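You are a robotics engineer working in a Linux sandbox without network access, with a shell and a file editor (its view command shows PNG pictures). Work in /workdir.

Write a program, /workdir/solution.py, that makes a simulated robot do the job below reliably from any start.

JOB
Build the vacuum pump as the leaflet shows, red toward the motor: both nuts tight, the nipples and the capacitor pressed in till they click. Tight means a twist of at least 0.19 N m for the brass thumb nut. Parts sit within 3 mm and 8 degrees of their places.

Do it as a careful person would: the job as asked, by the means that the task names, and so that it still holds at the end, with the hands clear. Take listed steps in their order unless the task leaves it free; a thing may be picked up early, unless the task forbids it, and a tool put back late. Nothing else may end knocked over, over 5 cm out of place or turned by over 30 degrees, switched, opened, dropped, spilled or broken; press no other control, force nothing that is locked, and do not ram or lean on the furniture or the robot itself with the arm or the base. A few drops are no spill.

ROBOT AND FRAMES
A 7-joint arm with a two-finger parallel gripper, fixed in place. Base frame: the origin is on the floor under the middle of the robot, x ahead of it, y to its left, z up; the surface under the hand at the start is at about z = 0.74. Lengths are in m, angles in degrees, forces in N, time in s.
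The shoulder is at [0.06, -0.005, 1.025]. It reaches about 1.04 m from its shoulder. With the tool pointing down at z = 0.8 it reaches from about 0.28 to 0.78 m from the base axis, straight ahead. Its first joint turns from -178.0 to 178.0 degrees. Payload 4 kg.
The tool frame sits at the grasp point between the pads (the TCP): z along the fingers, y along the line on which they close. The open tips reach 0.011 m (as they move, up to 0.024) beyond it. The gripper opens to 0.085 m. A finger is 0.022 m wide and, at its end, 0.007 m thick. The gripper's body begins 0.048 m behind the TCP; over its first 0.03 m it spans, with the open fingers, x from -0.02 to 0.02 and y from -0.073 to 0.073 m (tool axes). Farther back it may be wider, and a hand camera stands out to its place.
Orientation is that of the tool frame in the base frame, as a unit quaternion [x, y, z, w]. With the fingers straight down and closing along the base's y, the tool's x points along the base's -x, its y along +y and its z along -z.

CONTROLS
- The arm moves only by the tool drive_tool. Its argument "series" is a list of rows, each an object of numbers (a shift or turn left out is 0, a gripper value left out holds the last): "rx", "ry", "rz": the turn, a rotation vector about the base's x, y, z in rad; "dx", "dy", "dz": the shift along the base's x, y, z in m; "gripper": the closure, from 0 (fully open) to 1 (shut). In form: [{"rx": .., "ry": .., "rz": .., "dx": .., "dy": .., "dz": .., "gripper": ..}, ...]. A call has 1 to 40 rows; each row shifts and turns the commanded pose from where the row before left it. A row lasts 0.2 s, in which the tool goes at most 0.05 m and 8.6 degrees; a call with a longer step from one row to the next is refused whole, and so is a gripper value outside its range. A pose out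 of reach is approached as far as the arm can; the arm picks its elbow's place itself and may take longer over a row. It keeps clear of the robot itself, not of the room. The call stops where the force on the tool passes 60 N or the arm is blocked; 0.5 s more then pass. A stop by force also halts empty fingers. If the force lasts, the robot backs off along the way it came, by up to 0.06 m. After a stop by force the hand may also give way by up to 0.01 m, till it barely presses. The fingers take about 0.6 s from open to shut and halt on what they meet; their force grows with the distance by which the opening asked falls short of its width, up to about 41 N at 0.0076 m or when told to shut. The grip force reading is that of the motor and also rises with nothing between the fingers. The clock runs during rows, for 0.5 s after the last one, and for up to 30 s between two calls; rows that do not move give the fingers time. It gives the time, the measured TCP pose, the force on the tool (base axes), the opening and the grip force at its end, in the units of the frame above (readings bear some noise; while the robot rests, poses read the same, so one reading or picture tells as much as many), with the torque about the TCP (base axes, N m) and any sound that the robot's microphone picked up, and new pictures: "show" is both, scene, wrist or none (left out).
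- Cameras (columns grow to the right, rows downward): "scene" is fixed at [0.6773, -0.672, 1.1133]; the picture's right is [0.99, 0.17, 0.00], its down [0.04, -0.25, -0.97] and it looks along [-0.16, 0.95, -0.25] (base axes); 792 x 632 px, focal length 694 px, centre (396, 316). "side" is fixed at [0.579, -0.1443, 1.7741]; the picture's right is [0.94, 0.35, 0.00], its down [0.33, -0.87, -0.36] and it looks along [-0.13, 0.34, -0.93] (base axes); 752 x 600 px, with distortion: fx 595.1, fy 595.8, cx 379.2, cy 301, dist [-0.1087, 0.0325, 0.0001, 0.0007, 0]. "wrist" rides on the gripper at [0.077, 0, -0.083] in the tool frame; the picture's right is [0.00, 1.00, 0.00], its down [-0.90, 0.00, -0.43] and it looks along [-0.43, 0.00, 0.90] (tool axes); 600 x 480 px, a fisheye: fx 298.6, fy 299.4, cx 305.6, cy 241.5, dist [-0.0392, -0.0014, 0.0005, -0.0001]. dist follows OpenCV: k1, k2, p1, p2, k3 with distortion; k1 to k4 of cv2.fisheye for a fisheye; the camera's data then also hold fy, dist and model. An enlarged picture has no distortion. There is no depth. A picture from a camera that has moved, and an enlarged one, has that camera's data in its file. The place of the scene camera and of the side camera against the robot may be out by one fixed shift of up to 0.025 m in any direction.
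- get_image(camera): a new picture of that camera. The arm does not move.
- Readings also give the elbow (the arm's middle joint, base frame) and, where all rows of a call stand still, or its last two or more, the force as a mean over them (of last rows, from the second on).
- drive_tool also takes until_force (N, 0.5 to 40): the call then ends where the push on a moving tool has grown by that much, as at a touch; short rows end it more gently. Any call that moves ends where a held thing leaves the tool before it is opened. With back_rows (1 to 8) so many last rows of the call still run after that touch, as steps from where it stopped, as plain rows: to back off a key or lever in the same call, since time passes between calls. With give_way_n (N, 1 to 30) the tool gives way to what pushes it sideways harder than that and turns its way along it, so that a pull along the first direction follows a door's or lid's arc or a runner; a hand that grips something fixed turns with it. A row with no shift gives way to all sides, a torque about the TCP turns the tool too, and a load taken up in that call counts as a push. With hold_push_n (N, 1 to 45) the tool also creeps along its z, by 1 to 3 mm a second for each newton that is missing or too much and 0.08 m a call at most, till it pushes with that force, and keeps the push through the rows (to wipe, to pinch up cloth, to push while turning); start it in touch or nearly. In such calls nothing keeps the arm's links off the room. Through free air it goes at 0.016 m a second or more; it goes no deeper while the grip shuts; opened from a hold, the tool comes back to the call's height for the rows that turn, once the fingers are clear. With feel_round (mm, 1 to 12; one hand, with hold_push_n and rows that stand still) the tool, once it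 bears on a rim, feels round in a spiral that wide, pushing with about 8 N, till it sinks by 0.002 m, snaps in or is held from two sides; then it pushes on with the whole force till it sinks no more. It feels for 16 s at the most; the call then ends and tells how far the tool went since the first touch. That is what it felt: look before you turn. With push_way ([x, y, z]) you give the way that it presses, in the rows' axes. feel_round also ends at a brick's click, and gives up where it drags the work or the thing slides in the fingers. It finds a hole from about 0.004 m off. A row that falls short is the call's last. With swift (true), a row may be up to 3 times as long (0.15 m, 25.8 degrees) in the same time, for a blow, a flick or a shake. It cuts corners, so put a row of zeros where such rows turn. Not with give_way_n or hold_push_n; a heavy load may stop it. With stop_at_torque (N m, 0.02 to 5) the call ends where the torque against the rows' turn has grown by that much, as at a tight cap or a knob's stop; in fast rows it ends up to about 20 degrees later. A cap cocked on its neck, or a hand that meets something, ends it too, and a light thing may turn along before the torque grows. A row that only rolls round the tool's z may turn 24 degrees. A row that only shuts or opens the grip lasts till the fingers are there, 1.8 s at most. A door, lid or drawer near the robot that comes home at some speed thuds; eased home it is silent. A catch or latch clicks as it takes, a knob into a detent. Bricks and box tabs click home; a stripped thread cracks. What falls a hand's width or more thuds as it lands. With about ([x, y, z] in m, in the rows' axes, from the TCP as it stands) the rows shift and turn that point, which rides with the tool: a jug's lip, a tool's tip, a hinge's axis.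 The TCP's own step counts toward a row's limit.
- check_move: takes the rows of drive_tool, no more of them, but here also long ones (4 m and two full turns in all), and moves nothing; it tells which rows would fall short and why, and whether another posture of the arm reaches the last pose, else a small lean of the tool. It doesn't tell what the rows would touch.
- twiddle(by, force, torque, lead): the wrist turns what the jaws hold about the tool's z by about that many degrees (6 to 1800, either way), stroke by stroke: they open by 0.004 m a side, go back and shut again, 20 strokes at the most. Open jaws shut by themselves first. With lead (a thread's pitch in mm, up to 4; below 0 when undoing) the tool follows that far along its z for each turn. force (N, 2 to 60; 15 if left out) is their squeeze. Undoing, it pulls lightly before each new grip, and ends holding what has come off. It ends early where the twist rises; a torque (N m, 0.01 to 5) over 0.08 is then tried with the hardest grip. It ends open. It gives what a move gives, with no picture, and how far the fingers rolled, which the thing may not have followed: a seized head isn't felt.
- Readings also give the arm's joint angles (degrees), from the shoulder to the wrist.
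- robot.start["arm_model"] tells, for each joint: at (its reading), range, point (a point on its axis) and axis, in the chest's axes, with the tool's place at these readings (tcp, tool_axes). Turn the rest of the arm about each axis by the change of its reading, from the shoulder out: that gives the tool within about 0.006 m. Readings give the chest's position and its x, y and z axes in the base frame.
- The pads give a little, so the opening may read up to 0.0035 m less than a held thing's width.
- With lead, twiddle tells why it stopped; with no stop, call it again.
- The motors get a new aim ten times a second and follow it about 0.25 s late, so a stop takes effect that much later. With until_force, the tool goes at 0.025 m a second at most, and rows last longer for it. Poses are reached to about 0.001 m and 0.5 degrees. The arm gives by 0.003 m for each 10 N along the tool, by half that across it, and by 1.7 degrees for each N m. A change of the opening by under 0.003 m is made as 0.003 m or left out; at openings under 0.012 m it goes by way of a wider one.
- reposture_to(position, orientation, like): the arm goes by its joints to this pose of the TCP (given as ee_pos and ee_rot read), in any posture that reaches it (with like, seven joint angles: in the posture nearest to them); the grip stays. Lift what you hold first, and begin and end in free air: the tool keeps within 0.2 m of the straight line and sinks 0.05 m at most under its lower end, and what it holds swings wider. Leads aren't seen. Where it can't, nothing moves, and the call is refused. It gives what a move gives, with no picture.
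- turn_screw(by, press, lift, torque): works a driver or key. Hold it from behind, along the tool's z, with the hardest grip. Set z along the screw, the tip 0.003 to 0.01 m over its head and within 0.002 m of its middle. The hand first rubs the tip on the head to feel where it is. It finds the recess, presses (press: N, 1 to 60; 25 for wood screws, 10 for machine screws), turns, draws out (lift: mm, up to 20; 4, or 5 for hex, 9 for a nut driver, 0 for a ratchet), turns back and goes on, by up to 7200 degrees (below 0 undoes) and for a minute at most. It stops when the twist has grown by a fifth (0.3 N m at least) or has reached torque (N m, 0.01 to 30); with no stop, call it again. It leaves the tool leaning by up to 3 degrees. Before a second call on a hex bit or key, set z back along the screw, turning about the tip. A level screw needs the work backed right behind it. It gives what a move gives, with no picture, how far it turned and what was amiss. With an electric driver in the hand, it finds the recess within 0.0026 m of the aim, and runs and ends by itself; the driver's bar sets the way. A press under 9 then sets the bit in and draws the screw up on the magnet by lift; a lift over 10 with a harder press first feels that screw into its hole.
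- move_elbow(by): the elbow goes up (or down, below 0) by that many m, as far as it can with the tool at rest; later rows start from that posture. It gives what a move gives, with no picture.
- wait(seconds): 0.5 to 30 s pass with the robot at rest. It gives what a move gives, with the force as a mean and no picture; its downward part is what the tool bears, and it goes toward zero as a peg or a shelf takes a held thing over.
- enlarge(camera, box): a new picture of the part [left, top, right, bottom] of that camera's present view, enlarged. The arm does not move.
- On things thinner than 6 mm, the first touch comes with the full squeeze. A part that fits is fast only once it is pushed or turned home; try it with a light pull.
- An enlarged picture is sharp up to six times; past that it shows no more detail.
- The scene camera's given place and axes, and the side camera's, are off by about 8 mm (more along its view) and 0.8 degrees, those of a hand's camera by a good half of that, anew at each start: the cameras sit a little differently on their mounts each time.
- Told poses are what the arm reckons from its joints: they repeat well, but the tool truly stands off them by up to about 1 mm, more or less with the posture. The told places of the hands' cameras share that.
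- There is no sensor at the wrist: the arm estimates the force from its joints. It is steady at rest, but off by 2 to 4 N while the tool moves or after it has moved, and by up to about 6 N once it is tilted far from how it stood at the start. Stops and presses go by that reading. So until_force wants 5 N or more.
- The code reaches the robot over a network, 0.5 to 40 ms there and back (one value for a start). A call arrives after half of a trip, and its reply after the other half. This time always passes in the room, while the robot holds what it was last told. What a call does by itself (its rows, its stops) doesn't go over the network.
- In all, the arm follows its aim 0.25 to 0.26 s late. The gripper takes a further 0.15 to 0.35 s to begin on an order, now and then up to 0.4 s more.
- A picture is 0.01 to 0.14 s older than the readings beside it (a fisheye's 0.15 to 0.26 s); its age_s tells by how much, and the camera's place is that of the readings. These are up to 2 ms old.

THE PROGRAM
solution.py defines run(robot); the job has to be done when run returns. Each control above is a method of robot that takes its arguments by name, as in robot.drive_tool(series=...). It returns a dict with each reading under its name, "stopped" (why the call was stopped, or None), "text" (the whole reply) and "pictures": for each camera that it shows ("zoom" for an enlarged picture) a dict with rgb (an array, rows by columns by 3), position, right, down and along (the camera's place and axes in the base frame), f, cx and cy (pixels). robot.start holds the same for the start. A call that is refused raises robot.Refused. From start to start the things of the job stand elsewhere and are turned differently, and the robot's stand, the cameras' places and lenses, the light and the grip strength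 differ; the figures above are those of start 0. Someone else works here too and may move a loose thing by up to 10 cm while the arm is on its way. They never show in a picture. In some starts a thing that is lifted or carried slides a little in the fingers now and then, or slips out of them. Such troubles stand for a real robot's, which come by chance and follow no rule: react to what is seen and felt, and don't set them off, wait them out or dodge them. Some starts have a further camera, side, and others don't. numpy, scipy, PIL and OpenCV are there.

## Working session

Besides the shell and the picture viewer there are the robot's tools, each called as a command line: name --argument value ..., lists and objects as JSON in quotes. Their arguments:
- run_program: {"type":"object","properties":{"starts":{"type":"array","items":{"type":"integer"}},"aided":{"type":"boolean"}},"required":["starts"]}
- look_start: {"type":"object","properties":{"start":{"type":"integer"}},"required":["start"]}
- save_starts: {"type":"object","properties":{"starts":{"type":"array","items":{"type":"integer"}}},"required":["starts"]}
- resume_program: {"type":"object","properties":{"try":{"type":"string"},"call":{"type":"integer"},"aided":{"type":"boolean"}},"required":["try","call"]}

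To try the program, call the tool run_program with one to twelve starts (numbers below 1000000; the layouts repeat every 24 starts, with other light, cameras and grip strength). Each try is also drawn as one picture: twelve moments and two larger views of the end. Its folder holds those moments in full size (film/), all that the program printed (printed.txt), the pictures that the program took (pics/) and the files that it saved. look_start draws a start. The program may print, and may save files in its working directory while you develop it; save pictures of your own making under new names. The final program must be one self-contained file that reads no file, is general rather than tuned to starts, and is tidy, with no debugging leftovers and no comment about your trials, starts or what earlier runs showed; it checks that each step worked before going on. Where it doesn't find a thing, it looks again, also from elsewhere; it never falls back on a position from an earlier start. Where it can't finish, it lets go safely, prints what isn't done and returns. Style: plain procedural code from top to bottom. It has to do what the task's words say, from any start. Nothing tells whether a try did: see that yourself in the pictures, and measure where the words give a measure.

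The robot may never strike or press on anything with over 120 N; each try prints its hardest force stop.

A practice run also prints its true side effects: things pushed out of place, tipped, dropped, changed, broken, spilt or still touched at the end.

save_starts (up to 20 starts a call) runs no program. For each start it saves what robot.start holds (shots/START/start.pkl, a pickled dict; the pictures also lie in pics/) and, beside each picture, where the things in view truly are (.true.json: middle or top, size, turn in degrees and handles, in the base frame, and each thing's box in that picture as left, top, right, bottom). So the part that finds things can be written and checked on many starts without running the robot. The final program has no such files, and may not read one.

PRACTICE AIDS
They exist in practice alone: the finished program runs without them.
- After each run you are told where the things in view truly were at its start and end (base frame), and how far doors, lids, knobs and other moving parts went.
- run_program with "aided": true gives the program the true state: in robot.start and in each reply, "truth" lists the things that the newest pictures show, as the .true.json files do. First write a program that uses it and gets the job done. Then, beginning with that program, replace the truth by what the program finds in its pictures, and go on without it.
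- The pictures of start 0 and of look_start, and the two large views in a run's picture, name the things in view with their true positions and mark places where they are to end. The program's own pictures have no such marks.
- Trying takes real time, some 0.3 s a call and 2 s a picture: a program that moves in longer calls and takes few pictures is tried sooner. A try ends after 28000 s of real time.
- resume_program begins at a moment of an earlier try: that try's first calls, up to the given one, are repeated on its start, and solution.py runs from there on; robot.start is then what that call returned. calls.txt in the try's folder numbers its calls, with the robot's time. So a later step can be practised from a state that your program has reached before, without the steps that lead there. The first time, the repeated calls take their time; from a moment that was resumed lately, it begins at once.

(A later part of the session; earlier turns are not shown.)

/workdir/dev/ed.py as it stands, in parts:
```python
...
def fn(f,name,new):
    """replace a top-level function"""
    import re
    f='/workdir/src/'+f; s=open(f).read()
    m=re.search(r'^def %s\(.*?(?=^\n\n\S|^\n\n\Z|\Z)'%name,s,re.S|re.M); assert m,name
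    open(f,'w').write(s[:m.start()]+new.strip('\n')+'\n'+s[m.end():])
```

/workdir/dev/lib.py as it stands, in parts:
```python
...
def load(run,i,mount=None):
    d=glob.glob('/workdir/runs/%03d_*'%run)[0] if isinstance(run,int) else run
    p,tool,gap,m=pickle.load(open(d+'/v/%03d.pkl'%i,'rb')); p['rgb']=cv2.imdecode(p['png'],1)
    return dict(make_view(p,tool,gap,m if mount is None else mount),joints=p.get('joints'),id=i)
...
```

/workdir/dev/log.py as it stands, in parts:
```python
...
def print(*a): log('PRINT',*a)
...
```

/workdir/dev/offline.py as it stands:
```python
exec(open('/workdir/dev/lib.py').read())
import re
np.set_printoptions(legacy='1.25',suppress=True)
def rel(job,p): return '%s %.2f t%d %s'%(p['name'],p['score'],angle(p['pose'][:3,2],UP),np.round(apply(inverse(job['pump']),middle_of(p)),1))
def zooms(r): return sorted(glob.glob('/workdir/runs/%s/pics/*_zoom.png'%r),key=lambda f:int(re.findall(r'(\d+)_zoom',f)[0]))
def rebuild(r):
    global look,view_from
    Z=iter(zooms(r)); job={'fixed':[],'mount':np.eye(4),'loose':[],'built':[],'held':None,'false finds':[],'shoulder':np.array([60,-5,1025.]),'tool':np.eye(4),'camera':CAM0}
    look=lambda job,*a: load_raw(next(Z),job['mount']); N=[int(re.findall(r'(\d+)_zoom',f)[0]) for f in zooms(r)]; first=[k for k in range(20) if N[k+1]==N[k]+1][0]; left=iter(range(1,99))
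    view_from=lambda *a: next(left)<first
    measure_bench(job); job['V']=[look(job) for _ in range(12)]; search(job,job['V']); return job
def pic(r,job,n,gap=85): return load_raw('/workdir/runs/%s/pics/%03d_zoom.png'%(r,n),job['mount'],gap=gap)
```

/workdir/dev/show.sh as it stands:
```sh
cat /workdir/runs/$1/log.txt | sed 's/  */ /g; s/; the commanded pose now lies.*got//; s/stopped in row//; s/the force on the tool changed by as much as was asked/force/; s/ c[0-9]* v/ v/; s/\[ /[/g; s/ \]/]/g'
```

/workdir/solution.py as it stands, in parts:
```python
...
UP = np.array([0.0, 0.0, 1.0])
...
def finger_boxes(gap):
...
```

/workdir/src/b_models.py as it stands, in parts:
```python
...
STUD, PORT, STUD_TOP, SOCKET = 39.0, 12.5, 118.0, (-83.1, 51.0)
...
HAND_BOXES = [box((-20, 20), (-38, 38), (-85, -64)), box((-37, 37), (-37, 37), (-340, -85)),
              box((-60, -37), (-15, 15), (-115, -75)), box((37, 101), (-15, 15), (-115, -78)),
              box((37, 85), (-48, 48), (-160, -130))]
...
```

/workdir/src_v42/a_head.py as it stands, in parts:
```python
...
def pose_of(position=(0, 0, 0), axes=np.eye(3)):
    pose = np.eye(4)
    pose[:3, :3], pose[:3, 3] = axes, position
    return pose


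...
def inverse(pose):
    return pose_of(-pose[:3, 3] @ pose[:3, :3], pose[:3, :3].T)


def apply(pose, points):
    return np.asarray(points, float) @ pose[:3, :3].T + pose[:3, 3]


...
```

```bash
cd /workdir && sh dev/show.sh 046_start297 | awk -F'[][ ]' '($2>300 && $2<400)||($2>485)' | grep -vE "settle|gap |at grip|down \[|held|File|raise|Trace" | cut -c1-130; echo; sh dev/show.sh 046_start306 | awk -F'[][ ]' '($2>195 && $2<310)' | grep -E "take|close|put down|SETB"| cut -c1-130
```

```text
[303 v57] STOP FLIPPED valve plate [-183.82 -66.87 51.5 123.97 -39.26 91.48]
[313 v59] ROUND []
[327 v61] close valve plate 0.86 166
[327 v61] take valve plate [-162. -100. 14.] tilt 166 slant 56 (54, 66)
[337 v62] hover 0.91 [0.01 -0.47 -0.06]
[366 v65] close valve plate 0.92 0
[366 v65] take valve plate [-202. -60. 5.] tilt 0 slant 0 (54, 66)
[371 v66] hover 0.95 [-0.2 0.25 0.08]
[383 v68] pump [0.61, 0.65, 0.26] [0.7 -0.03 0.14 -0.02 -0.05 -0.13]
[395 v70] pump [0.79, 0.72, 0.4] [0.11 -0.11 -0.04 -0.04 -0.05 0.04]
[395 v70] inspect 0.9 0.9 [0.26 0.33 0.28 0.09 -0.01 0.08]
[395 v70] STEP 4 red valve
[487 v88] STOP PLACED gasket
[502 v92] ROUND []
[510 v94] close gasket 0.89 0
[510 v94] MAKE SHOVE gasket [3. -83. 2. 69. -58. 2.] [-52. -30.]
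[533 v96] close gasket 0.91 0
[533 v96] MAKE SHOVE gasket [-4. -86. 1. 63. -61. 5.] [-52. -30.]
[560 v98] close gasket 0.91 1
[560 v98] take gasket [-33. -99. 2.] tilt 1 slant 8 (54, 66)
[568 v99] hover 0.89 [0.16 -0.28 -0.]
[580 v101] pump [0.26, 0.55, 0.27, 0.58, 0.39] [0.8 -3.01 -0.08 0. -0. -1.56]
[580 v101] SLID
[592 v103] pump [0.69, 0.58, 0.34] [-0.13 -0.22 0.09 0.01 -0.05 -0.02]
[598 v103] SETBACK gasket it slipped out of the fingers
[598 v103] PRINT gasket: it slipped out of the fingers
[603 v105] pump [0.84, 0.74, 0.39] [-0.09 -0.4 0.8 -0.02 -0.08 0.02]
[603 v105] inspect 0.82 0.82 [-0.33 -0.19 0.71 0.17 -0.12 0.41]
[603 v105] STEP 7 head
[613 v107] close head 0.95 0
[625 v108] hover 0.91 [0.32 -0.03 0.06]
[644 v108] STOP FLIPPED head [158.52 -72.53 54.56 94.72 -71.81 70.15]
[655 v110] ROUND []
[664 v112] close head 0.95 180
[664 v112] take head [178. -120. 11.] tilt 180 slant 55 (54, 66)
[675 v113] hover 0.82 [0.54 0.25 0.01]
[702 v116] close head 0.96 0
[702 v116] take head [176. -108. 10.] tilt 0 slant 0 (54, 66)
[708 v117] hover 0.88 [-0.12 0.05 0.01]
[720 v119] pump [0.94, 0.84, 0.42] [-0.67 -0.21 0.47 -0. 0.02 0.06]
[738 v121] pump [0.76, 0.66, 0.33] [0.06 -0.37 1. -0.03 -0.08 0.]
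[738 v121] inspect 0.76 0.76 [-0.3 0.65 1.21 1.15 -0.29 -0.2]
[738 v121] STEP 8 collar
 try: _run(robot)
 ~~~~^^^^^^^
 build_step(job, name, place)
 ~~~~~~~~~~^^^^^^^^^^^^^^^^^^
 overturn(job, name) # dev
 ~~~~~~~~^^^^^^^^^^^
 ^^^^^^^^^^^^^^^^^^^^^^^^^^^^
RuntimeError: enough
[738 v121] END real 1055

[216 v40] close diaphragm 0.67 175
[228 v42] closer diaphragm 0.69 175
[228 v42] take diaphragm [-180. -52. 7.] tilt 175 slant 45 (54, 66)
[250 v44] put down [-166.63 -48.7 47.87 98.92 -12.88 135.18] [-0.4 -0.3 0.5]
[260 v46] close diaphragm 0.98 0
[260 v46] take diaphragm [-203. -39. 7.] tilt 0 slant 0 (14, 26)
[303 v53] close chamber plate 1.05 0
[303 v53] take chamber plate [-375. -103. 6.] tilt 0 slant 0 (54, 66)
```

```bash
cd /workdir && awk '/^clock: /{c=$2} c>510 && c<560 && /^(clock|ee_pos|ee_rot|ft_force)/{printf "%s ", $0; if ($1=="ft_force:") print ""}' runs/046_start297/replies.txt | cut -c1-170 | head -24; python3 - <<'EOF'
exec(open('/workdir/dev/offline.py').read())
job=pickle.load(open('runs/046_start297/job6.pkl','rb'))
T=open('runs/046_start297/replies.txt').read()
for c,p,q in re.findall(r'clock: (\S+)\nee_pos: (.*)\nee_rot: (.*)\n',T):
    if 510<float(c)<556:
        tool=pose_of(1000*np.array(eval(p)),Rotation.from_quat(eval(q)).as_matrix())
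        studs = apply(inverse(tool) @ job["pump"], list(product((-STUD, STUD), [0], np.arange(STUD_TOP, 56, -4))))
        print(c,np.round(apply(inverse(job['pump'])@tool,(0,0,24)),1),[round(np.linalg.norm(np.maximum(np.abs(apply(f,studs))-h,0),axis=1).min()) for f,h in HAND_BOXES])
EOF
```

```text
clock: 513.9 ee_pos: [0.4807, 0.2656, 0.8622] ee_rot: [0.975, 0.215, 0.045, -0.009] ft_force: [0.6, -0.8, -0.7] 
clock: 515.8 ee_pos: [0.6081, 0.1883, 0.8095] ee_rot: [0.908, 0.418, 0.001, 0.001] ft_force: [-0.7, -0.5, -1.0] 
clock: 519.4 ee_pos: [0.6077, 0.188, 0.7737] ee_rot: [0.909, 0.417, 0.0, 0.001] ft_force: [0.5, -0.7, 2.4] 
clock: 520.7 ee_pos: [0.6076, 0.188, 0.7737] ee_rot: [0.909, 0.417, 0.001, 0.001] ft_force: [1.4, -1.6, 2.2] 
clock: 525.3 ee_pos: [0.556, 0.2032, 0.7763] ee_rot: [0.909, 0.416, 0.008, 0.004] ft_force: [8.0, -2.3, 7.9] 
clock: 526.8 ee_pos: [0.5564, 0.2031, 0.8106] ee_rot: [0.909, 0.417, 0.003, 0.0] ft_force: [-0.2, -0.1, -1.8] 
clock: 528.1 ee_pos: [0.5562, 0.203, 0.8105] ee_rot: [0.909, 0.417, 0.002, 0.0] ft_force: [-0.1, -0.1, -1.9] 
clock: 529.7 ee_pos: [0.4951, 0.1504, 0.8626] ee_rot: [0.968, 0.245, 0.043, -0.014] ft_force: [2.3, 0.9, -0.8] 
clock: 530.7 ee_pos: [0.4954, 0.1505, 0.8621] ee_rot: [0.968, 0.246, 0.042, -0.012] ft_force: [2.0, 1.2, -1.0] 
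clock: 532.3 ee_pos: [0.4281, 0.2722, 0.8624] ee_rot: [0.968, 0.246, 0.042, -0.011] ft_force: [0.2, -1.0, -0.1] 
clock: 533.4 ee_pos: [0.4283, 0.2723, 0.8626] ee_rot: [0.968, 0.246, 0.042, -0.012] ft_force: [1.1, -1.2, -0.1] 
clock: 537.7 ee_pos: [0.4283, 0.2723, 0.8626] ee_rot: [0.968, 0.246, 0.042, -0.012] ft_force: [1.1, -1.2, -0.2] 
clock: 541.2 ee_pos: [0.6, 0.1826, 0.812] ee_rot: [0.754, 0.633, 0.133, -0.113] ft_force: [-0.1, -1.2, 0.2] 
clock: 544.8 ee_pos: [0.5995, 0.182, 0.7762] ee_rot: [0.755, 0.632, 0.133, -0.113] ft_force: [-1.7, -0.5, 1.6] 
clock: 546.1 ee_pos: [0.5998, 0.182, 0.7762] ee_rot: [0.755, 0.632, 0.133, -0.113] ft_force: [-1.4, -0.6, 1.8] 
clock: 550.6 ee_pos: [0.5466, 0.1966, 0.7768] ee_rot: [0.754, 0.633, 0.138, -0.107] ft_force: [5.1, -2.4, 7.0] 
clock: 552.1 ee_pos: [0.5471, 0.1964, 0.8117] ee_rot: [0.754, 0.633, 0.135, -0.112] ft_force: [-0.8, -1.0, -0.8] 
clock: 553.5 ee_pos: [0.5473, 0.1967, 0.8116] ee_rot: [0.755, 0.633, 0.132, -0.111] ft_force: [1.9, -1.6, -0.6] 
clock: 556.4 ee_pos: [0.4899, 0.1529, 0.8626] ee_rot: [0.967, 0.252, 0.04, -0.011] ft_force: [1.0, 0.1, 0.7] 
clock: 557.5 ee_pos: [0.4897, 0.1532, 0.8623] ee_rot: [0.967, 0.253, 0.04, -0.01] ft_force: [1.0, 0.4, 0.7] 
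clock: 559.1 ee_pos: [0.4214, 0.2748, 0.8617] ee_rot: [0.967, 0.253, 0.04, -0.01] ft_force: [1.2, -0.3, 0.3] 
513.9 [-74.7 -91.2  89.2] [105, 109, 158, 82, 135]
515.8 [ 69.4 -57.9  36.4] [41, 36, 99, 23, 72]
519.4 [ 69.3 -58.4   0.6] [40, 23, 98, 11, 36]
520.7 [ 69.2 -58.4   0.6] [41, 24, 98, 10, 37]
525.3 [ 22.2 -83.9   3.2] [63, 47, 121, 9, 40]
526.8 [ 22.3 -83.8  37.5] [63, 54, 122, 23, 74]
528.1 [ 22.2 -84.1  37.4] [63, 54, 122, 23, 74]
529.7 [  16.6 -162.4   89.6] [155, 154, 215, 109, 159]
530.7 [  16.8 -162.3   89.1] [154, 153, 214, 108, 158]
532.3 [-116.8 -123.7   89.4] [142, 141, 199, 98, 149]
533.4 [-116.8 -123.5   89.6] [142, 140, 199, 98, 149]
537.7 [-116.8 -123.5   89.6] [142, 140, 199, 98, 149]
541.2 [ 62.8 -60.9  40.3] [76, 76, 132, 51, 103]
544.8 [ 62.9 -61.7   4.5] [76, 67, 133, 18, 71]
546.1 [ 63.1 -61.5   4.5] [76, 67, 133, 17, 71]
550.6 [ 15.4 -88.5   5.1] [78, 71, 140, 47, 74]
552.1 [ 15.7 -88.5  40. ] [79, 80, 139, 69, 104]
553.5 [ 15.7 -88.2  39.9] [78, 79, 139, 68, 103]
```

```bash
cd /workdir && cat > /tmp/w/e5.py <<'EOF'
exec(open('/workdir/dev/ed.py').read())
fn('h_grip.py','meets_studs','''
def meets_studs(job, tool, gap):
    """Tells if the hand, coming in, would meet a stud, which is thin enough to pass between the hand's points."""
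    studs = apply(inverse(tool) @ job["pump"], list(product((-STUD, STUD), [0], np.arange(STUD_TOP, 56, -4))))
    studs = np.vstack([studs + back * UP for back in (0, 8, 18, 32)])
    return any((np.abs(apply(frame, studs)) < half + 3.5).all(axis=1).any()
               for frame, half in finger_boxes(gap) + HAND_BOXES)
''')
EOF
python3 /tmp/w/e5.py; rm -rf src_v47; cp -r src src_v47; python3 dev/clean.py; wc solution.py; cp solution.py dev/clean47.py; cat src/f_find.py | sed -n 1,131p
```

```text
unused top: ['run']
2034 lines; longest 120 ; over 125: []
 2033 12932 99761 solution.py
# ---------------------------------------------------------------- finding the pump

def pump_in_view(view):
    """The pump's pose in a wide picture from above, with a score that counts the edges of its body and of its board."""
    flat, body, board = make_model([BASE_PLATE], 10, 110, 4), MODELS["body"], make_model([BOARD], 0, 450, 6, 3)
    under = on_level(view, np.array(view["rgb"].shape[1::-1]) * (0.5, 0.3), TABLE + 10)
    guesses = [found for yaw in range(0, 180, 5)
               for found in slide(view, flat, pose_of(under) @ turn("z", yaw), 700, 3, count=6)
               if 300 < np.linalg.norm(found[1][:2, 3]) < 900]
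    about_middle = shift(*BASE_PLATE["at"]) @ turn("z", 180) @ shift(*-BASE_PLATE["at"])
    guesses = [(score * share_in_sight(view, body, pose), pose) for _, guess in best_of(guesses, 60)
               for way in (guess, guess @ about_middle) for score, pose in slide(view, body, way, 15, 2)]
    found = [(0.0, None)]
    for _, pose in best_of(guesses, 12):
        pose = fit([view], body, pose, (10, 10, 5, 0.1, 0.1, 5), (6, 4, 3))
        around = fit([view], board, pose, (5, 5, 5, 0.3, 0.3, 2), (12, 8, 5))
        supports = [edge_support([view], model, at) * min(1, 1.5 * share_in_sight(view, model, at))
                    for model, at in ((body, pose), (board, around))]
        found.append((np.sqrt(np.prod(supports)), pose))
    return best_of(found, 1)[0]


def best_of(scored, count):
    return sorted(scored, key=lambda entry: -entry[0])[:count]


def view_from(job, point, yaw, pitch, place):
    """Brings the hand camera to where a point has this place in its frame, as near to that yaw and pitch as it can."""
    things, points = obstacles(job), carried_points(job)
    changes = product((0, -25, 25, -50, 50), (0, 10, -10, 20, -20, 30, -30), (1, 1.2, 1.4))
    for spin, tip, farther in sorted(changes, key=lambda change: np.abs(change) @ (1, 2, 150)):
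        hand = hand_down(yaw + spin, pitch + tip)
        tool = pose_of(point - apply(hand @ job["mount"] @ job["camera"], np.multiply(place, farther))) @ hand
        if posture(job, tool, 32) is not None and clearance(things, tool, points) > 25:
            return try_travel(job, tool)
    return False


def set_pump(job, pump):
    job["pump"] = pose_of(pump[:3, 3]) @ turn("z", heading(pump[:3, 0]))
    job["fixed"][:1] = [(MODELS["body"], job["pump"])]


def set_bench(job, pump):
    set_pump(job, pump)
    job["bench"] = job["pump"]
    job["fixed"][1:2] = [(BENCH, job["bench"])]


def find_pump(job):
    """Finds the pump in what the camera sees from high up."""
    score, pump = pump_in_view(look(job, apply(job["tool"] @ job["camera"], (0, 0, 480)), 600))
    if score < 0.42:
        raise Setback("the pump's body does not show")
    set_bench(job, pump)


def find_leaflet(job):
    """Finds the leaflet behind the board, so that the hand keeps clear of it. Gives the picture that showed it."""
    middle = apply(job["pump"], (-35, 200, 100))
    for place in [(0, -100, 480), (120, -60, 520), (-120, -60, 440)]:
        if view_from(job, middle, heading(job["pump"][:3, 1]), 40, place):
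            view = look(job, middle, 420)
            guesses = [found for x in range(-200, 140, 40) for yaw in range(-6, 7, 2) for found in
                       slide(view, LEAFLET, job["pump"] @ shift(x, 175, -5) @ turn("z", yaw), 30, 6)]
            pose = fit([view], LEAFLET, best_of(guesses, 1)[0][1], (10, 10, 5, 0.3, 0.3, 2), (12, 8, 5, 3))
            if edge_support([view], LEAFLET, pose) > 0.45:
                job["fixed"].append((LEAFLET, pose))
                return view
    raise Setback("the leaflet does not show")


CALIBRATION_VIEWS = [(150, -5, (40, 0, 260)), (90, -5, (-40, 0, 280)), (90, 20, (130, -60, 290)),
                     (20, 15, (0, -50, 215)), (0, 25, (170, -120, 330)), (-20, 25, (-170, -20, 300)),
                     (-90, 20, (-130, -60, 290)), (-90, -5, (40, 0, 280)), (-150, 0, (-30, 0, 225))]


def calibrate(job):
    """Looks at the pump from several sides, to learn its pose and how the camera truly sits on the hand."""
    body = MODELS["body"]
    middle = apply(job["pump"], (-25, 8, 45))
    views = [look(job, middle, 100) for yaw, pitch, place in CALIBRATION_VIEWS
             if view_from(job, middle, heading(middle - job["shoulder"]) + yaw, pitch, place)]
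    corners = np.array([(x, y, z) for x in (-100, 50) for y in (-40, 70) for z in (10, 80)])

    def mismatch(x, seen):
        remount(views, twist(x[:6]) @ job["mount"])
        wanted = apply(job["pump"] @ twist(np.r_[x[6:9], 0, 0, x[9]]), corners)
        return np.r_[np.ravel([project(view, wanted) - pixels for view, pixels in seen]), x[:3] / 3, x[3:6] * 100]

    for _ in range(2):
        poses = [(view, fit([view], body, pose, (10, 10, 10, 0.5, 0.5, 3), (4, 3, 2, 1, 0.7)))
                 for view in views for _, pose in slide(view, body, job["pump"], 25, 1.2)]
        seen = [(view, project(view, apply(pose, corners))) for view, pose in poses
                if edge_support([view], body, pose) > 0.6]
        if len(seen) < 5:
            raise Setback("the pump's body does not show clearly")
        x = least_squares(mismatch, np.zeros(10), loss="soft_l1", f_scale=3, x_scale="jac", args=(seen,)).x
        job["mount"] = twist(x[:6]) @ job["mount"]
        set_bench(job, job["pump"] @ twist(np.r_[x[6:9], 0, 0, x[9]]))
        remount(views, job["mount"])


def measure_bench(job):
    """Finds the things that stay where they are."""
    job["fixed"], job["mount"] = [], np.eye(4)
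    find_pump(job)
    view = find_leaflet(job)
    in_camera = inverse(view["camera"]) @ job["fixed"][2][1]
    calibrate(job)
    remount([view], job["mount"])
    pose = view["camera"] @ in_camera
    pose = shift(*pose[:2, 3], job["pump"][2, 3] - 5) @ turn("z", heading(pose[:3, 0]))
    job["fixed"][2] = LEAFLET, fit([view], LEAFLET, pose, (5, 5, 0.2, 0.1, 0.1, 1), (5, 3, 3))


def find_bench(job):
    """Looks down from high up, and farther to both sides, until the pump and the leaflet are found."""
    about_shoulder = pose_of(job["shoulder"])
    ready = inverse(about_shoulder) @ ready_pose(job)
    for swing in (0, 20, -20, 45, -45, 80, -80):
        try:
            reposture(job, about_shoulder @ turn("z", swing) @ ready)
            measure_bench(job)
            return
        except Setback as setback:
            print(f"Finding the pump: {setback}")
            move(job, raised(job["aim"], ready_pose(job)[2, 3] - job["aim"][2, 3]))
    raise Setback("the pump and its leaflet were not found")
```

run_program --starts '[400,401,402,403,404,405,406,407,408,409,410,411]'

```text
start 400: the simulator could not run this start; take another

start 401: the simulator could not run this start; take another

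start 402: the program ran to its end; ended at 1719 s after 748 calls; force stops 0; side effects: none; picture: runs/047_start402/film.png
truly, at the start (base frame, m): piston middle [0.394, 0.22, 0.759], turned -153.0 degrees; diaphragm middle [0.443, 0.528, 0.763], turned 132.0 degrees; chamber plate middle [0.192, 0.47, 0.756], turned 46.0 degrees; valve plate middle [0.273, 0.245, 0.75], turned 129.0 degrees; red valve middle [0.418, 0.268, 0.757], turned 69.0 degrees; blue valve middle [0.32, 0.349, 0.757], turned 57.0 degrees; pump gasket middle [0.42, 0.479, 0.759], turned -45.0 degrees; pump head middle [0.612, -0.038, 0.76], turned 179.0 degrees; steel collar middle [0.56, 0.181, 0.754], turned -98.0 degrees; steel collar middle [0.677, 0.145, 0.754], turned -47.0 degrees; brass thumb nut middle [0.59, 0.109, 0.757], turned -29.0 degrees; brass thumb nut middle [0.717, 0.218, 0.757], turned -70.0 degrees; red hose nipple middle [0.793, 0.184, 0.758], turned -21.0 degrees; blue hose nipple middle [0.785, 0.113, 0.758], turned 144.0 degrees; motor capacitor middle [0.737, 0.024, 0.763], turned 78.0 degrees; pump body middle [0.515, 0.313, 0.809], turned -45.0 degrees
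truly, at the end (base frame, m): piston middle [0.53, 0.278, 0.797], turned 132.0 degrees; diaphragm middle [0.53, 0.277, 0.813], turned -45.0 degrees; chamber plate middle [0.53, 0.278, 0.815], turned -45.0 degrees; valve plate middle [0.53, 0.278, 0.826], turned -45.0 degrees; red valve middle [0.521, 0.286, 0.832], turned -18.0 degrees; blue valve middle [0.538, 0.269, 0.832], turned -49.0 degrees; pump gasket middle [0.53, 0.278, 0.832], turned 135.0 degrees; pump head middle [0.53, 0.278, 0.844], turned -45.0 degrees; steel collar middle [0.502, 0.306, 0.851], turned 171.0 degrees; steel collar middle [0.557, 0.25, 0.851], turned -112.0 degrees; brass thumb nut middle [0.502, 0.306, 0.862], turned -134.0 degrees; brass thumb nut middle [0.557, 0.25, 0.862], turned 175.0 degrees; red hose nipple middle [0.522, 0.287, 0.863], turned -169.0 degrees; blue hose nipple middle [0.539, 0.269, 0.863], turned -80.0 degrees; motor capacitor middle [0.508, 0.374, 0.784], turned -18.0 degrees; pump body middle [0.516, 0.313, 0.809], turned -45.0 degrees
chamber plate: it slipped out of the fingers
blue nipple: it slipped out of the fingers
blue nipple: it slipped out of the fingers
The pump is built.

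start 403: the program did not end by itself; ended at 92 s after 68 calls; force stops 0; side effects: none; picture: runs/047_start403/film.png
truly, at the start (base frame, m): piston middle [0.367, 0.306, 0.759], turned -45.0 degrees; diaphragm middle [0.344, 0.588, 0.757], turned -144.0 degrees; chamber plate middle [0.233, 0.301, 0.756], turned 67.0 degrees; valve plate middle [0.467, 0.098, 0.755], turned -10.0 degrees; red valve middle [0.36, 0.245, 0.757], turned 165.0 degrees; blue valve middle [0.402, 0.238, 0.757], turned 154.0 degrees; pump gasket middle [0.42, 0.409, 0.759], turned -45.0 degrees; pump head middle [0.607, 0.018, 0.76], turned 45.0 degrees; steel collar middle [0.356, 0.124, 0.754], turned -29.0 degrees; steel collar middle [0.568, -0.066, 0.754], turned -78.0 degrees; brass thumb nut middle [0.673, 0.25, 0.757], turned -113.0 degrees; brass thumb nut middle [0.687, -0.05, 0.757], turned -177.0 degrees; red hose nipple middle [0.602, -0.108, 0.758], turned 98.0 degrees; blue hose nipple middle [0.748, 0.092, 0.758], turned 57.0 degrees; motor capacitor middle [0.674, 0.097, 0.762], turned -152.0 degrees
truly, at the end (base frame, m): piston middle [0.367, 0.306, 0.759], turned -45.0 degrees; diaphragm middle [0.344, 0.588, 0.757], turned -144.0 degrees; chamber plate middle [0.233, 0.301, 0.756], turned 67.0 degrees; valve plate middle [0.467, 0.098, 0.755], turned -10.0 degrees; red valve middle [0.36, 0.245, 0.757], turned 165.0 degrees; blue valve middle [0.402, 0.238, 0.757], turned 154.0 degrees; pump gasket middle [0.42, 0.409, 0.759], turned -45.0 degrees; pump head middle [0.607, 0.018, 0.76], turned 45.0 degrees; steel collar middle [0.356, 0.124, 0.754], turned -29.0 degrees; steel collar middle [0.568, -0.066, 0.754], turned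 -78.0 degrees; brass thumb nut middle [0.673, 0.25, 0.757], turned -113.0 degrees; brass thumb nut middle [0.687, -0.05, 0.757], turned -177.0 degrees; red hose nipple middle [0.602, -0.108, 0.758], turned 98.0 degrees; blue hose nipple middle [0.748, 0.092, 0.758], turned 57.0 degrees; motor capacitor middle [0.674, 0.097, 0.762], turned -152.0 degrees; blue plug middle [0.862, -0.254, 0.746], turned 135.0 degrees
Finding the pump: the pump's body does not show

start 404: the simulator could not run this start; take another

start 405: the simulator could not run this start; take another

start 406: the simulator could not run this start; take another

start 407: the simulator could not run this start; take another

start 408: the simulator could not run this start; take another

start 409: the simulator could not run this start; take another

start 410: the simulator could not run this start; take another

start 411: the simulator could not run this start; take another
```

```bash
cd /workdir; df -h /workdir /tmp | cat; free -g; nproc; du -sh runs; ls -d runs/047*; ls -la runs/047_start403 runs/047_start400 2>&1 | head -30; tail -4 runs/047_start403/calls.txt | cut -c1-200; cat runs/047_start403/printed.txt; cat /sys/fs/cgroup/memory.max /sys/fs/cgroup/memory.events 2>/dev/null
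```

```text
Filesystem      Size  Used Avail Use% Mounted on
/dev/vda        252G   12G   70G  15% /
/dev/vda        252G   12G   70G  15% /
               total        used        free      shared  buff/cache   available
Mem:               3           0           3           0           0           3
Swap:              0           0           0
2
11G	runs
runs/047_start400
runs/047_start401
runs/047_start402
runs/047_start403
runs/047_start404
runs/047_start405
runs/047_start406
runs/047_start407
runs/047_start408
runs/047_start409
runs/047_start410
runs/047_start411
runs/047_start400:
total 116
drwxr-xr-x   4 agent agent  4096 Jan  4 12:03 .
drwxr-xr-x 166 agent agent  4096 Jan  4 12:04 ..
drwxr-xr-x   2 agent agent  4096 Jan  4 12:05 .link
drwxr-xr-x   2 agent agent  4096 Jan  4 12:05 pics
-rw-r--r--   1 agent agent     0 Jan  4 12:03 printed.txt
-rw-r--r--   1 agent agent 99761 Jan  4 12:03 solution.py

runs/047_start403:
total 1332
drwxr-xr-x   4 agent agent    4096 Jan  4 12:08 .
drwxr-xr-x 166 agent agent    4096 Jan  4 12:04 ..
-rw-r--r--   1 agent agent    1240 Jan  1  1970 calls.txt
drwxr-xr-x   2 agent agent    4096 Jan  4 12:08 film
-rw-r--r--   1 agent agent 1234373 Jan  1  1970 film.png
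drwxr-xr-x   2 agent agent    4096 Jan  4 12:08 pics
-rw-r--r--   1 agent agent      48 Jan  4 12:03 printed.txt
-rw-r--r--   1 agent agent   99761 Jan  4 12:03 solution.py
65 90.7 s drive_tool
66 91.7 s wait
67 91.7 s enlarge
68 91.8 s enlarge
Finding the pump: the pump's body does not show
```

```bash
cd /workdir && sed -n 60,332p src/c_fit.py
```

```text
def outline(model, eye):
    """The model's edges that an eye in the model's frame sees: points, tangents, and the numbers of their shapes."""
    points, tangents, numbers = [], [], []
    for count, shape in enumerate(model["shapes"]):
        frame = np.eye(4) if shape["frame"] is None else shape["frame"]
        if "rings" not in shape:
            shape["rings"] = [ring(shape, r, z, min(model["step"], 0.3 * (r + shape["core"][1])))
                              for r, z, drawn in shape["profile"] if drawn]
        for line, along in shape["rings"] + flanks(shape, apply(inverse(frame), eye), model["step"]):
            points.append(apply(frame, line))
            tangents.append(along @ frame[:3, :3].T)
            numbers.append(np.full(len(line), count))
    points, tangents, numbers = np.vstack(points), np.vstack(tangents), np.concatenate(numbers)
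    steps = np.geomspace(0.3, 2 * model["radius"], 22)
    rays = points[:, None] + unit(eye - points)[:, None] * steps[:, None]
    seen = ~inside(model["shapes"], rays, 0.04).any(axis=1)
    return points[seen], tangents[seen], numbers[seen]


def project(view, points):
    local = apply(inverse(view["camera"]), points)
    return local[..., :2] / np.maximum(local[..., 2:], 1.0) * view["f"] + view["centre"]


def sample(image, pixels):
    """The image's values at rows of pixel places."""
    pixels = np.asarray(pixels, np.float32)
    return cv2.remap(image, pixels[..., 0], pixels[..., 1], cv2.INTER_LINEAR, borderMode=cv2.BORDER_REPLICATE)


def in_sight(view, points, others=()):
    """Which points lie in the picture, hidden neither by the hand nor by other (model, pose) pairs."""
    pixels = project(view, points)
    seen = ((pixels > 4) & (pixels < np.array(view["rgb"].shape[1::-1]) - 5)).all(axis=1)
    to_tool = inverse(view["tool"])
    eye, local = apply(to_tool, view["camera"][:3, 3]), apply(to_tool, points)
    for frame, half in finger_boxes(view["gap"]):
        start = apply(frame, eye)
        way = apply(frame, local) - start + 1e-9
        first, second = (-half - 0.5 - start) / way, (half + 0.5 - start) / way
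        enter, leave = np.minimum(first, second).max(axis=1), np.maximum(first, second).min(axis=1)
        seen &= ~((enter < leave) & (enter < 1) & (leave > 0))
    for model, pose in others:
        local = apply(inverse(pose), points)
        way = unit(apply(inverse(pose), view["camera"][:3, 3]) - local)
        rays = local[:, None] + way[:, None] * np.r_[0.3:10:0.8, 10:140:3][:, None]
        seen &= ~inside(model["shapes"], rays, -0.2).any(axis=1)
    return seen


def edges_in_view(view, model, pose, others=()):
    points, tangents, numbers = outline(model, apply(inverse(pose), view["camera"][:3, 3]))
    seen = in_sight(view, apply(pose, points), others)
    return points[seen], tangents[seen], numbers[seen]


def share_in_sight(view, model, pose, others=()):
    points = outline(model, apply(inverse(pose), view["camera"][:3, 3]))[0]
    return in_sight(view, apply(pose, points), others).mean()


def edge_pixels(view, pose, points, tangents):
    """Where model edges lie in the picture, and their normals there."""
    pixels = project(view, apply(pose, points))
    along = unit(project(view, apply(pose, points + 0.05 * tangents)) - pixels)
    return pixels, np.c_[along[:, 1], -along[:, 0]]


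def mm_per_pixel(view, point):
    return apply(inverse(view["camera"]), point)[2] / view["f"]


# ---------------------------------------------------------------- fitting models to pictures

def find_steps(view, pixels, normals, reach):
    """The three clearest colour steps along each normal: their offsets in pixels and their worth (0..1)."""
    offsets = np.arange(-int(reach) - 2, int(reach) + 3)
    line = pixels[:, None] + normals[:, None] * offsets[:, None]
    along = np.c_[-normals[:, 1], normals[:, 0]][:, None]
    left, middle, right = (sample(view["tone"], line + side * along) for side in (-2, 0, 2))
    profile = (left + middle + right) / 3
    across = np.linalg.norm(profile[:, 2:] - profile[:, :-2], axis=2) / 2
    lengthwise = np.linalg.norm(right - left, axis=2)[:, 2:-2] / 4
    before, peak, after = across[:, :-2], across[:, 1:-1], across[:, 2:]
    is_peak = (peak > before) & (peak >= after) & (lengthwise < 0.4 * peak + view["grain"])
    worth = is_peak * peak ** 3 / (peak ** 3 + (2.5 * view["grain"] + 0.3) ** 3)
    worth *= (peak / (peak.max(axis=1, keepdims=True) + 1e-6)) ** 0.3
    place = offsets[2:-2] + np.clip((after - before) / (2 * (2 * peak - before - after) + 1e-6), -0.5, 0.5)
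    best = np.argsort(-worth, axis=1)[:, :3]
    return np.take_along_axis(place, best, 1), np.take_along_axis(worth, best, 1)


def nearest_steps(places, worth, moved, spread):
    """For each edge point: how far off its most fitting step is, and how much that step counts."""
    off = places - moved[:, None]
    weight = worth / (1 + (off / spread) ** 2) ** 2
    pick = (np.arange(len(off)), weight.argmax(axis=1))
    return off[pick], weight[pick]


def pixel_rates(view, world, normals, frame):
    """How edge points move along their normals, in pixels, with a small twist in the given frame."""
    local = apply(inverse(view["camera"]), world)
    rate = np.c_[normals, -(normals * local[:, :2]).sum(axis=1) / local[:, 2]] * view["f"] / local[:, 2:]
    rate = rate @ view["camera"][:3, :3].T @ frame[:3, :3]
    return np.c_[rate, np.cross(apply(inverse(frame), world), rate)]


def solve_steps(rates, places, worth, reach, stiffness, drift):
    """The small change that lays the edges on the steps, held by a spring toward the first guess."""
    change = np.zeros(rates.shape[1])
    for share in (1.0, 0.7, 0.5, 0.4, 0.3, 0.25):
        spread = np.maximum(share * reach, 1.2)
        moved = rates @ change
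        off, weight = nearest_steps(places, worth, moved, spread[:, None])
        weighted = rates.T * weight / spread ** 2
        change = np.linalg.solve(weighted @ rates + np.diag(stiffness), weighted @ (off + moved) - stiffness * drift)
    return change


def fit(views, model, pose, slack, reaches=(2.0, 1.0, 0.5), others=(), axes=np.eye(3)):
    """Refines a pose. slack: how far it may be off along (mm) and about (degrees) the given axes."""
    stiffness = 1 / np.r_[slack[:3], np.radians(slack[3:])] ** 2
    drift = np.zeros(6)
    for reach in reaches:
        frame = pose_of(apply(pose, model["middle"]), axes)
        found = []
        for view in views:
            points, tangents, _ = edges_in_view(view, model, pose, others)
            if len(points) > 5:
                pixels, normals = edge_pixels(view, pose, points, tangents)
                span = np.clip(reach / mm_per_pixel(view, frame[:3, 3]), 3, 60)
                found.append((pixel_rates(view, apply(pose, points), normals, frame),
                              *find_steps(view, pixels, normals, span), np.full(len(points), span)))
        if found:
            change = solve_steps(*map(np.concatenate, zip(*found)), stiffness, drift)
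            drift += change
            pose = frame @ twist(change) @ inverse(frame) @ pose
    return pose


def edge_support(views, model, pose, others=(), first_shape=0):
    """The share of the model's visible edges, from one of its shapes on, that the pictures show.

    Edges that fall on one another count once.
    """
    hits = [np.zeros(5)]
    for view in views:
        points, tangents, numbers = edges_in_view(view, model, pose, others)
        if len(points) > 5:
            pixels, normals = edge_pixels(view, pose, points, tangents)
            scale = max(mm_per_pixel(view, pose[:3, 3]), 0.01)
            apart = np.unique(np.round(pixels * scale / (0.7 * model["step"])) @ (1, 1e5), return_index=True)[1]
            near = max(1.3, model["play"] / scale)
            places, worth = find_steps(view, pixels[apart], normals[apart], min(near, 20) + 3)
            hits.append((worth * (np.abs(places) < near)).max(axis=1)[numbers[apart] >= first_shape])
    return np.concatenate(hits).mean()


def make_view(picture, tool, gap, mount):
    """A picture with its camera. mount is the correction of the camera's told place, in the tool frame."""
    told = pose_of(1000 * np.array(picture["position"]), np.c_[picture["right"], picture["down"], picture["along"]])
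    rgb = np.ascontiguousarray(picture["rgb"], np.uint8)
    tone = 100 * np.log(cv2.GaussianBlur(np.float32(rgb), (0, 0), 0.9) + 60)
    grain = np.median(np.linalg.norm(tone[::3, 2:] - tone[::3, :-2], axis=2)) / 2
    return {"rgb": rgb, "tone": tone, "grain": grain, "f": picture["f"], "told": told, "tool": tool, "gap": gap,
            "centre": np.array([picture["cx"], picture["cy"]]) - 0.5, "camera": tool @ mount @ inverse(tool) @ told}


def remount(views, mount):
    for view in views:
        view["camera"] = view["tool"] @ mount @ inverse(view["tool"]) @ view["told"]


def edge_maps(view, shrink):
    """For each of eight directions, a reduced picture of how near a clear edge of that direction is (0..200)."""
    if shrink not in view.setdefault("maps", {}):
        tone = cv2.resize(view["tone"], None, fx=1 / shrink, fy=1 / shrink, interpolation=cv2.INTER_AREA)
        gx, gy = cv2.Scharr(tone, -1, 1, 0) / 32, cv2.Scharr(tone, -1, 0, 1) / 32
        xx, yy, xy = (gx * gx).sum(axis=2), (gy * gy).sum(axis=2), (gx * gy).sum(axis=2)
        size, way = np.sqrt(xx + yy), np.arctan2(2 * xy, xx - yy) / 2
        grid = np.dstack(np.meshgrid(np.arange(size.shape[1]), np.arange(size.shape[0])))
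        step = np.dstack([np.cos(way), np.sin(way)])
        crest = (size >= sample(size, grid + step)) & (size >= sample(size, grid - step))
        sharp = np.maximum(size - np.minimum(sample(size, grid + 3 * step), sample(size, grid - 3 * step)), 0)
        worth = crest * sharp ** 2 / (sharp ** 2 + (1.5 * view["grain"] + 1.0) ** 2)
        maps, keep = [], cv2.resize(view["unknown"], size.shape[::-1]) if "unknown" in view else 1
        for k in range(8):
            near = (worth * np.cos(way - k * np.pi / 8) ** 6).astype(np.float32)
            wide = cv2.dilate(near, cv2.getStructuringElement(cv2.MORPH_CROSS, (3, 3)))
            wider = cv2.dilate(wide, np.ones((3, 3), np.uint8))
            maps.append(np.uint8(50 * near + 90 * wide + 60 * wider) * keep)
        view["maps"][shrink] = maps
    return view["maps"][shrink]


def on_level(view, pixels, height):
    """Where the rays through these pixels meet a level plane."""
    flat = (np.asarray(pixels, float) - view["centre"]) / view["f"]
    rays = np.concatenate([flat, np.ones_like(flat[..., :1])], axis=-1) @ view["camera"][:3, :3].T
    return view["camera"][:3, 3] + rays * (height - view["camera"][2, 3]) / np.minimum(rays[..., 2:], -1e-3)


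def match(maps, pixels, normals, size):
    """How well an outline lies on the edge maps when it is shifted right and down by each number of cells."""
    score = np.zeros(size, np.uint16)
    directions = np.round(np.arctan2(normals[:, 1], normals[:, 0]) * 8 / np.pi).astype(int) % 8
    for (u, v), k in zip(np.round(pixels).astype(int).tolist(), directions):
        part = maps[k][max(v, 0):max(v + size[0], 0), max(u, 0):max(u + size[1], 0)]
        score[max(-v, 0):max(-v, 0) + part.shape[0], max(-u, 0):max(-u, 0) + part.shape[1]] += part
    return np.float32(score) / (200 * len(pixels))


def peaks(score, count, apart):
    """The highest places of a score picture, as (score, column and row)."""
    found = []
    for _ in range(count):
        v, u = np.unravel_index(score.argmax(), score.shape)
        found.append((float(score[v, u]), np.array([u, v])))
        cv2.circle(score, (int(u), int(v)), int(apart), 0, -1)
    return found


def shift_scores(view, model, pose, within, cell, others):
    """How well the outline lies on the picture at each shift, no shift in the middle; and the pixels to a cell."""
    scale = max(mm_per_pixel(view, apply(pose, model["middle"])), 0.01)
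    shrink = int(np.clip(round(cell / scale), 1, 6))
    reach = min(int(within / scale), len(view["rgb"])) // shrink + 1
    points, tangents, _ = edges_in_view(view, model, pose, others)
    if len(points) < 12:
        return np.zeros((1, 1), np.float32), shrink
    every = max(1, len(points) // 120)
    pixels, normals = edge_pixels(view, pose, points[::every], tangents[::every])
    return match(edge_maps(view, shrink), (pixels + 0.5) / shrink - 0.5 - reach, normals, (2 * reach + 1,) * 2), shrink


def slide(view, model, pose, within, cell, count=1, others=()):
    """Slides the model's outline over the picture; gives the best (score, pose) on the same level."""
    middle = apply(pose, model["middle"])
    scores, shrink = shift_scores(view, model, pose, within, cell, others)
    corner = project(view, middle) - len(scores) // 2 * shrink
    return [(score, pose_of(on_level(view, corner + place * shrink, middle[2]) - middle) @ pose)
            for score, place in peaks(scores, count, len(scores) * 4 / within) if score > 0]


def colour_map(view, colour):
    """Where the picture has the named colour."""
    if "colours" not in view:
        red, green, blue = np.log(cv2.GaussianBlur(np.float32(view["rgb"]), (0, 0), 1.2) + 5).transpose(2, 0, 1)
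        maps = {"red": (red - green > 0.25) & (green - blue < 0.75 * (red - green)),
                "green": (green - red > 0.17) & (green - blue > 0.15),
                "yellow": (green - blue > 0.45) & (red > green - 0.1),
                "blue": blue - red > 0.22}
        maps["grey"] = ~np.any(list(maps.values()), axis=0)
        dark = green < np.percentile(green[::8, ::8], 70) - 0.4
        glaring = green > np.log(220)
        maps["brass"] = maps["yellow"] | glaring
        view["colours"] = dict(maps, black=maps["grey"] & dark, white=maps["grey"] & ~dark)
    return view["colours"][colour]


def colour_share(view, points, colour):
    """The share of the patch spanned by the points that has the named colour."""
    patch = np.zeros(view["rgb"].shape[:2], np.uint8)
    points = points[in_sight(view, points)]
    if len(points) < 6:
        return 0.0
    cv2.fillConvexPoly(patch, cv2.convexHull(np.round(project(view, points)).astype(np.int32)), 1)
    return colour_map(view, colour)[patch > 0].mean()
```

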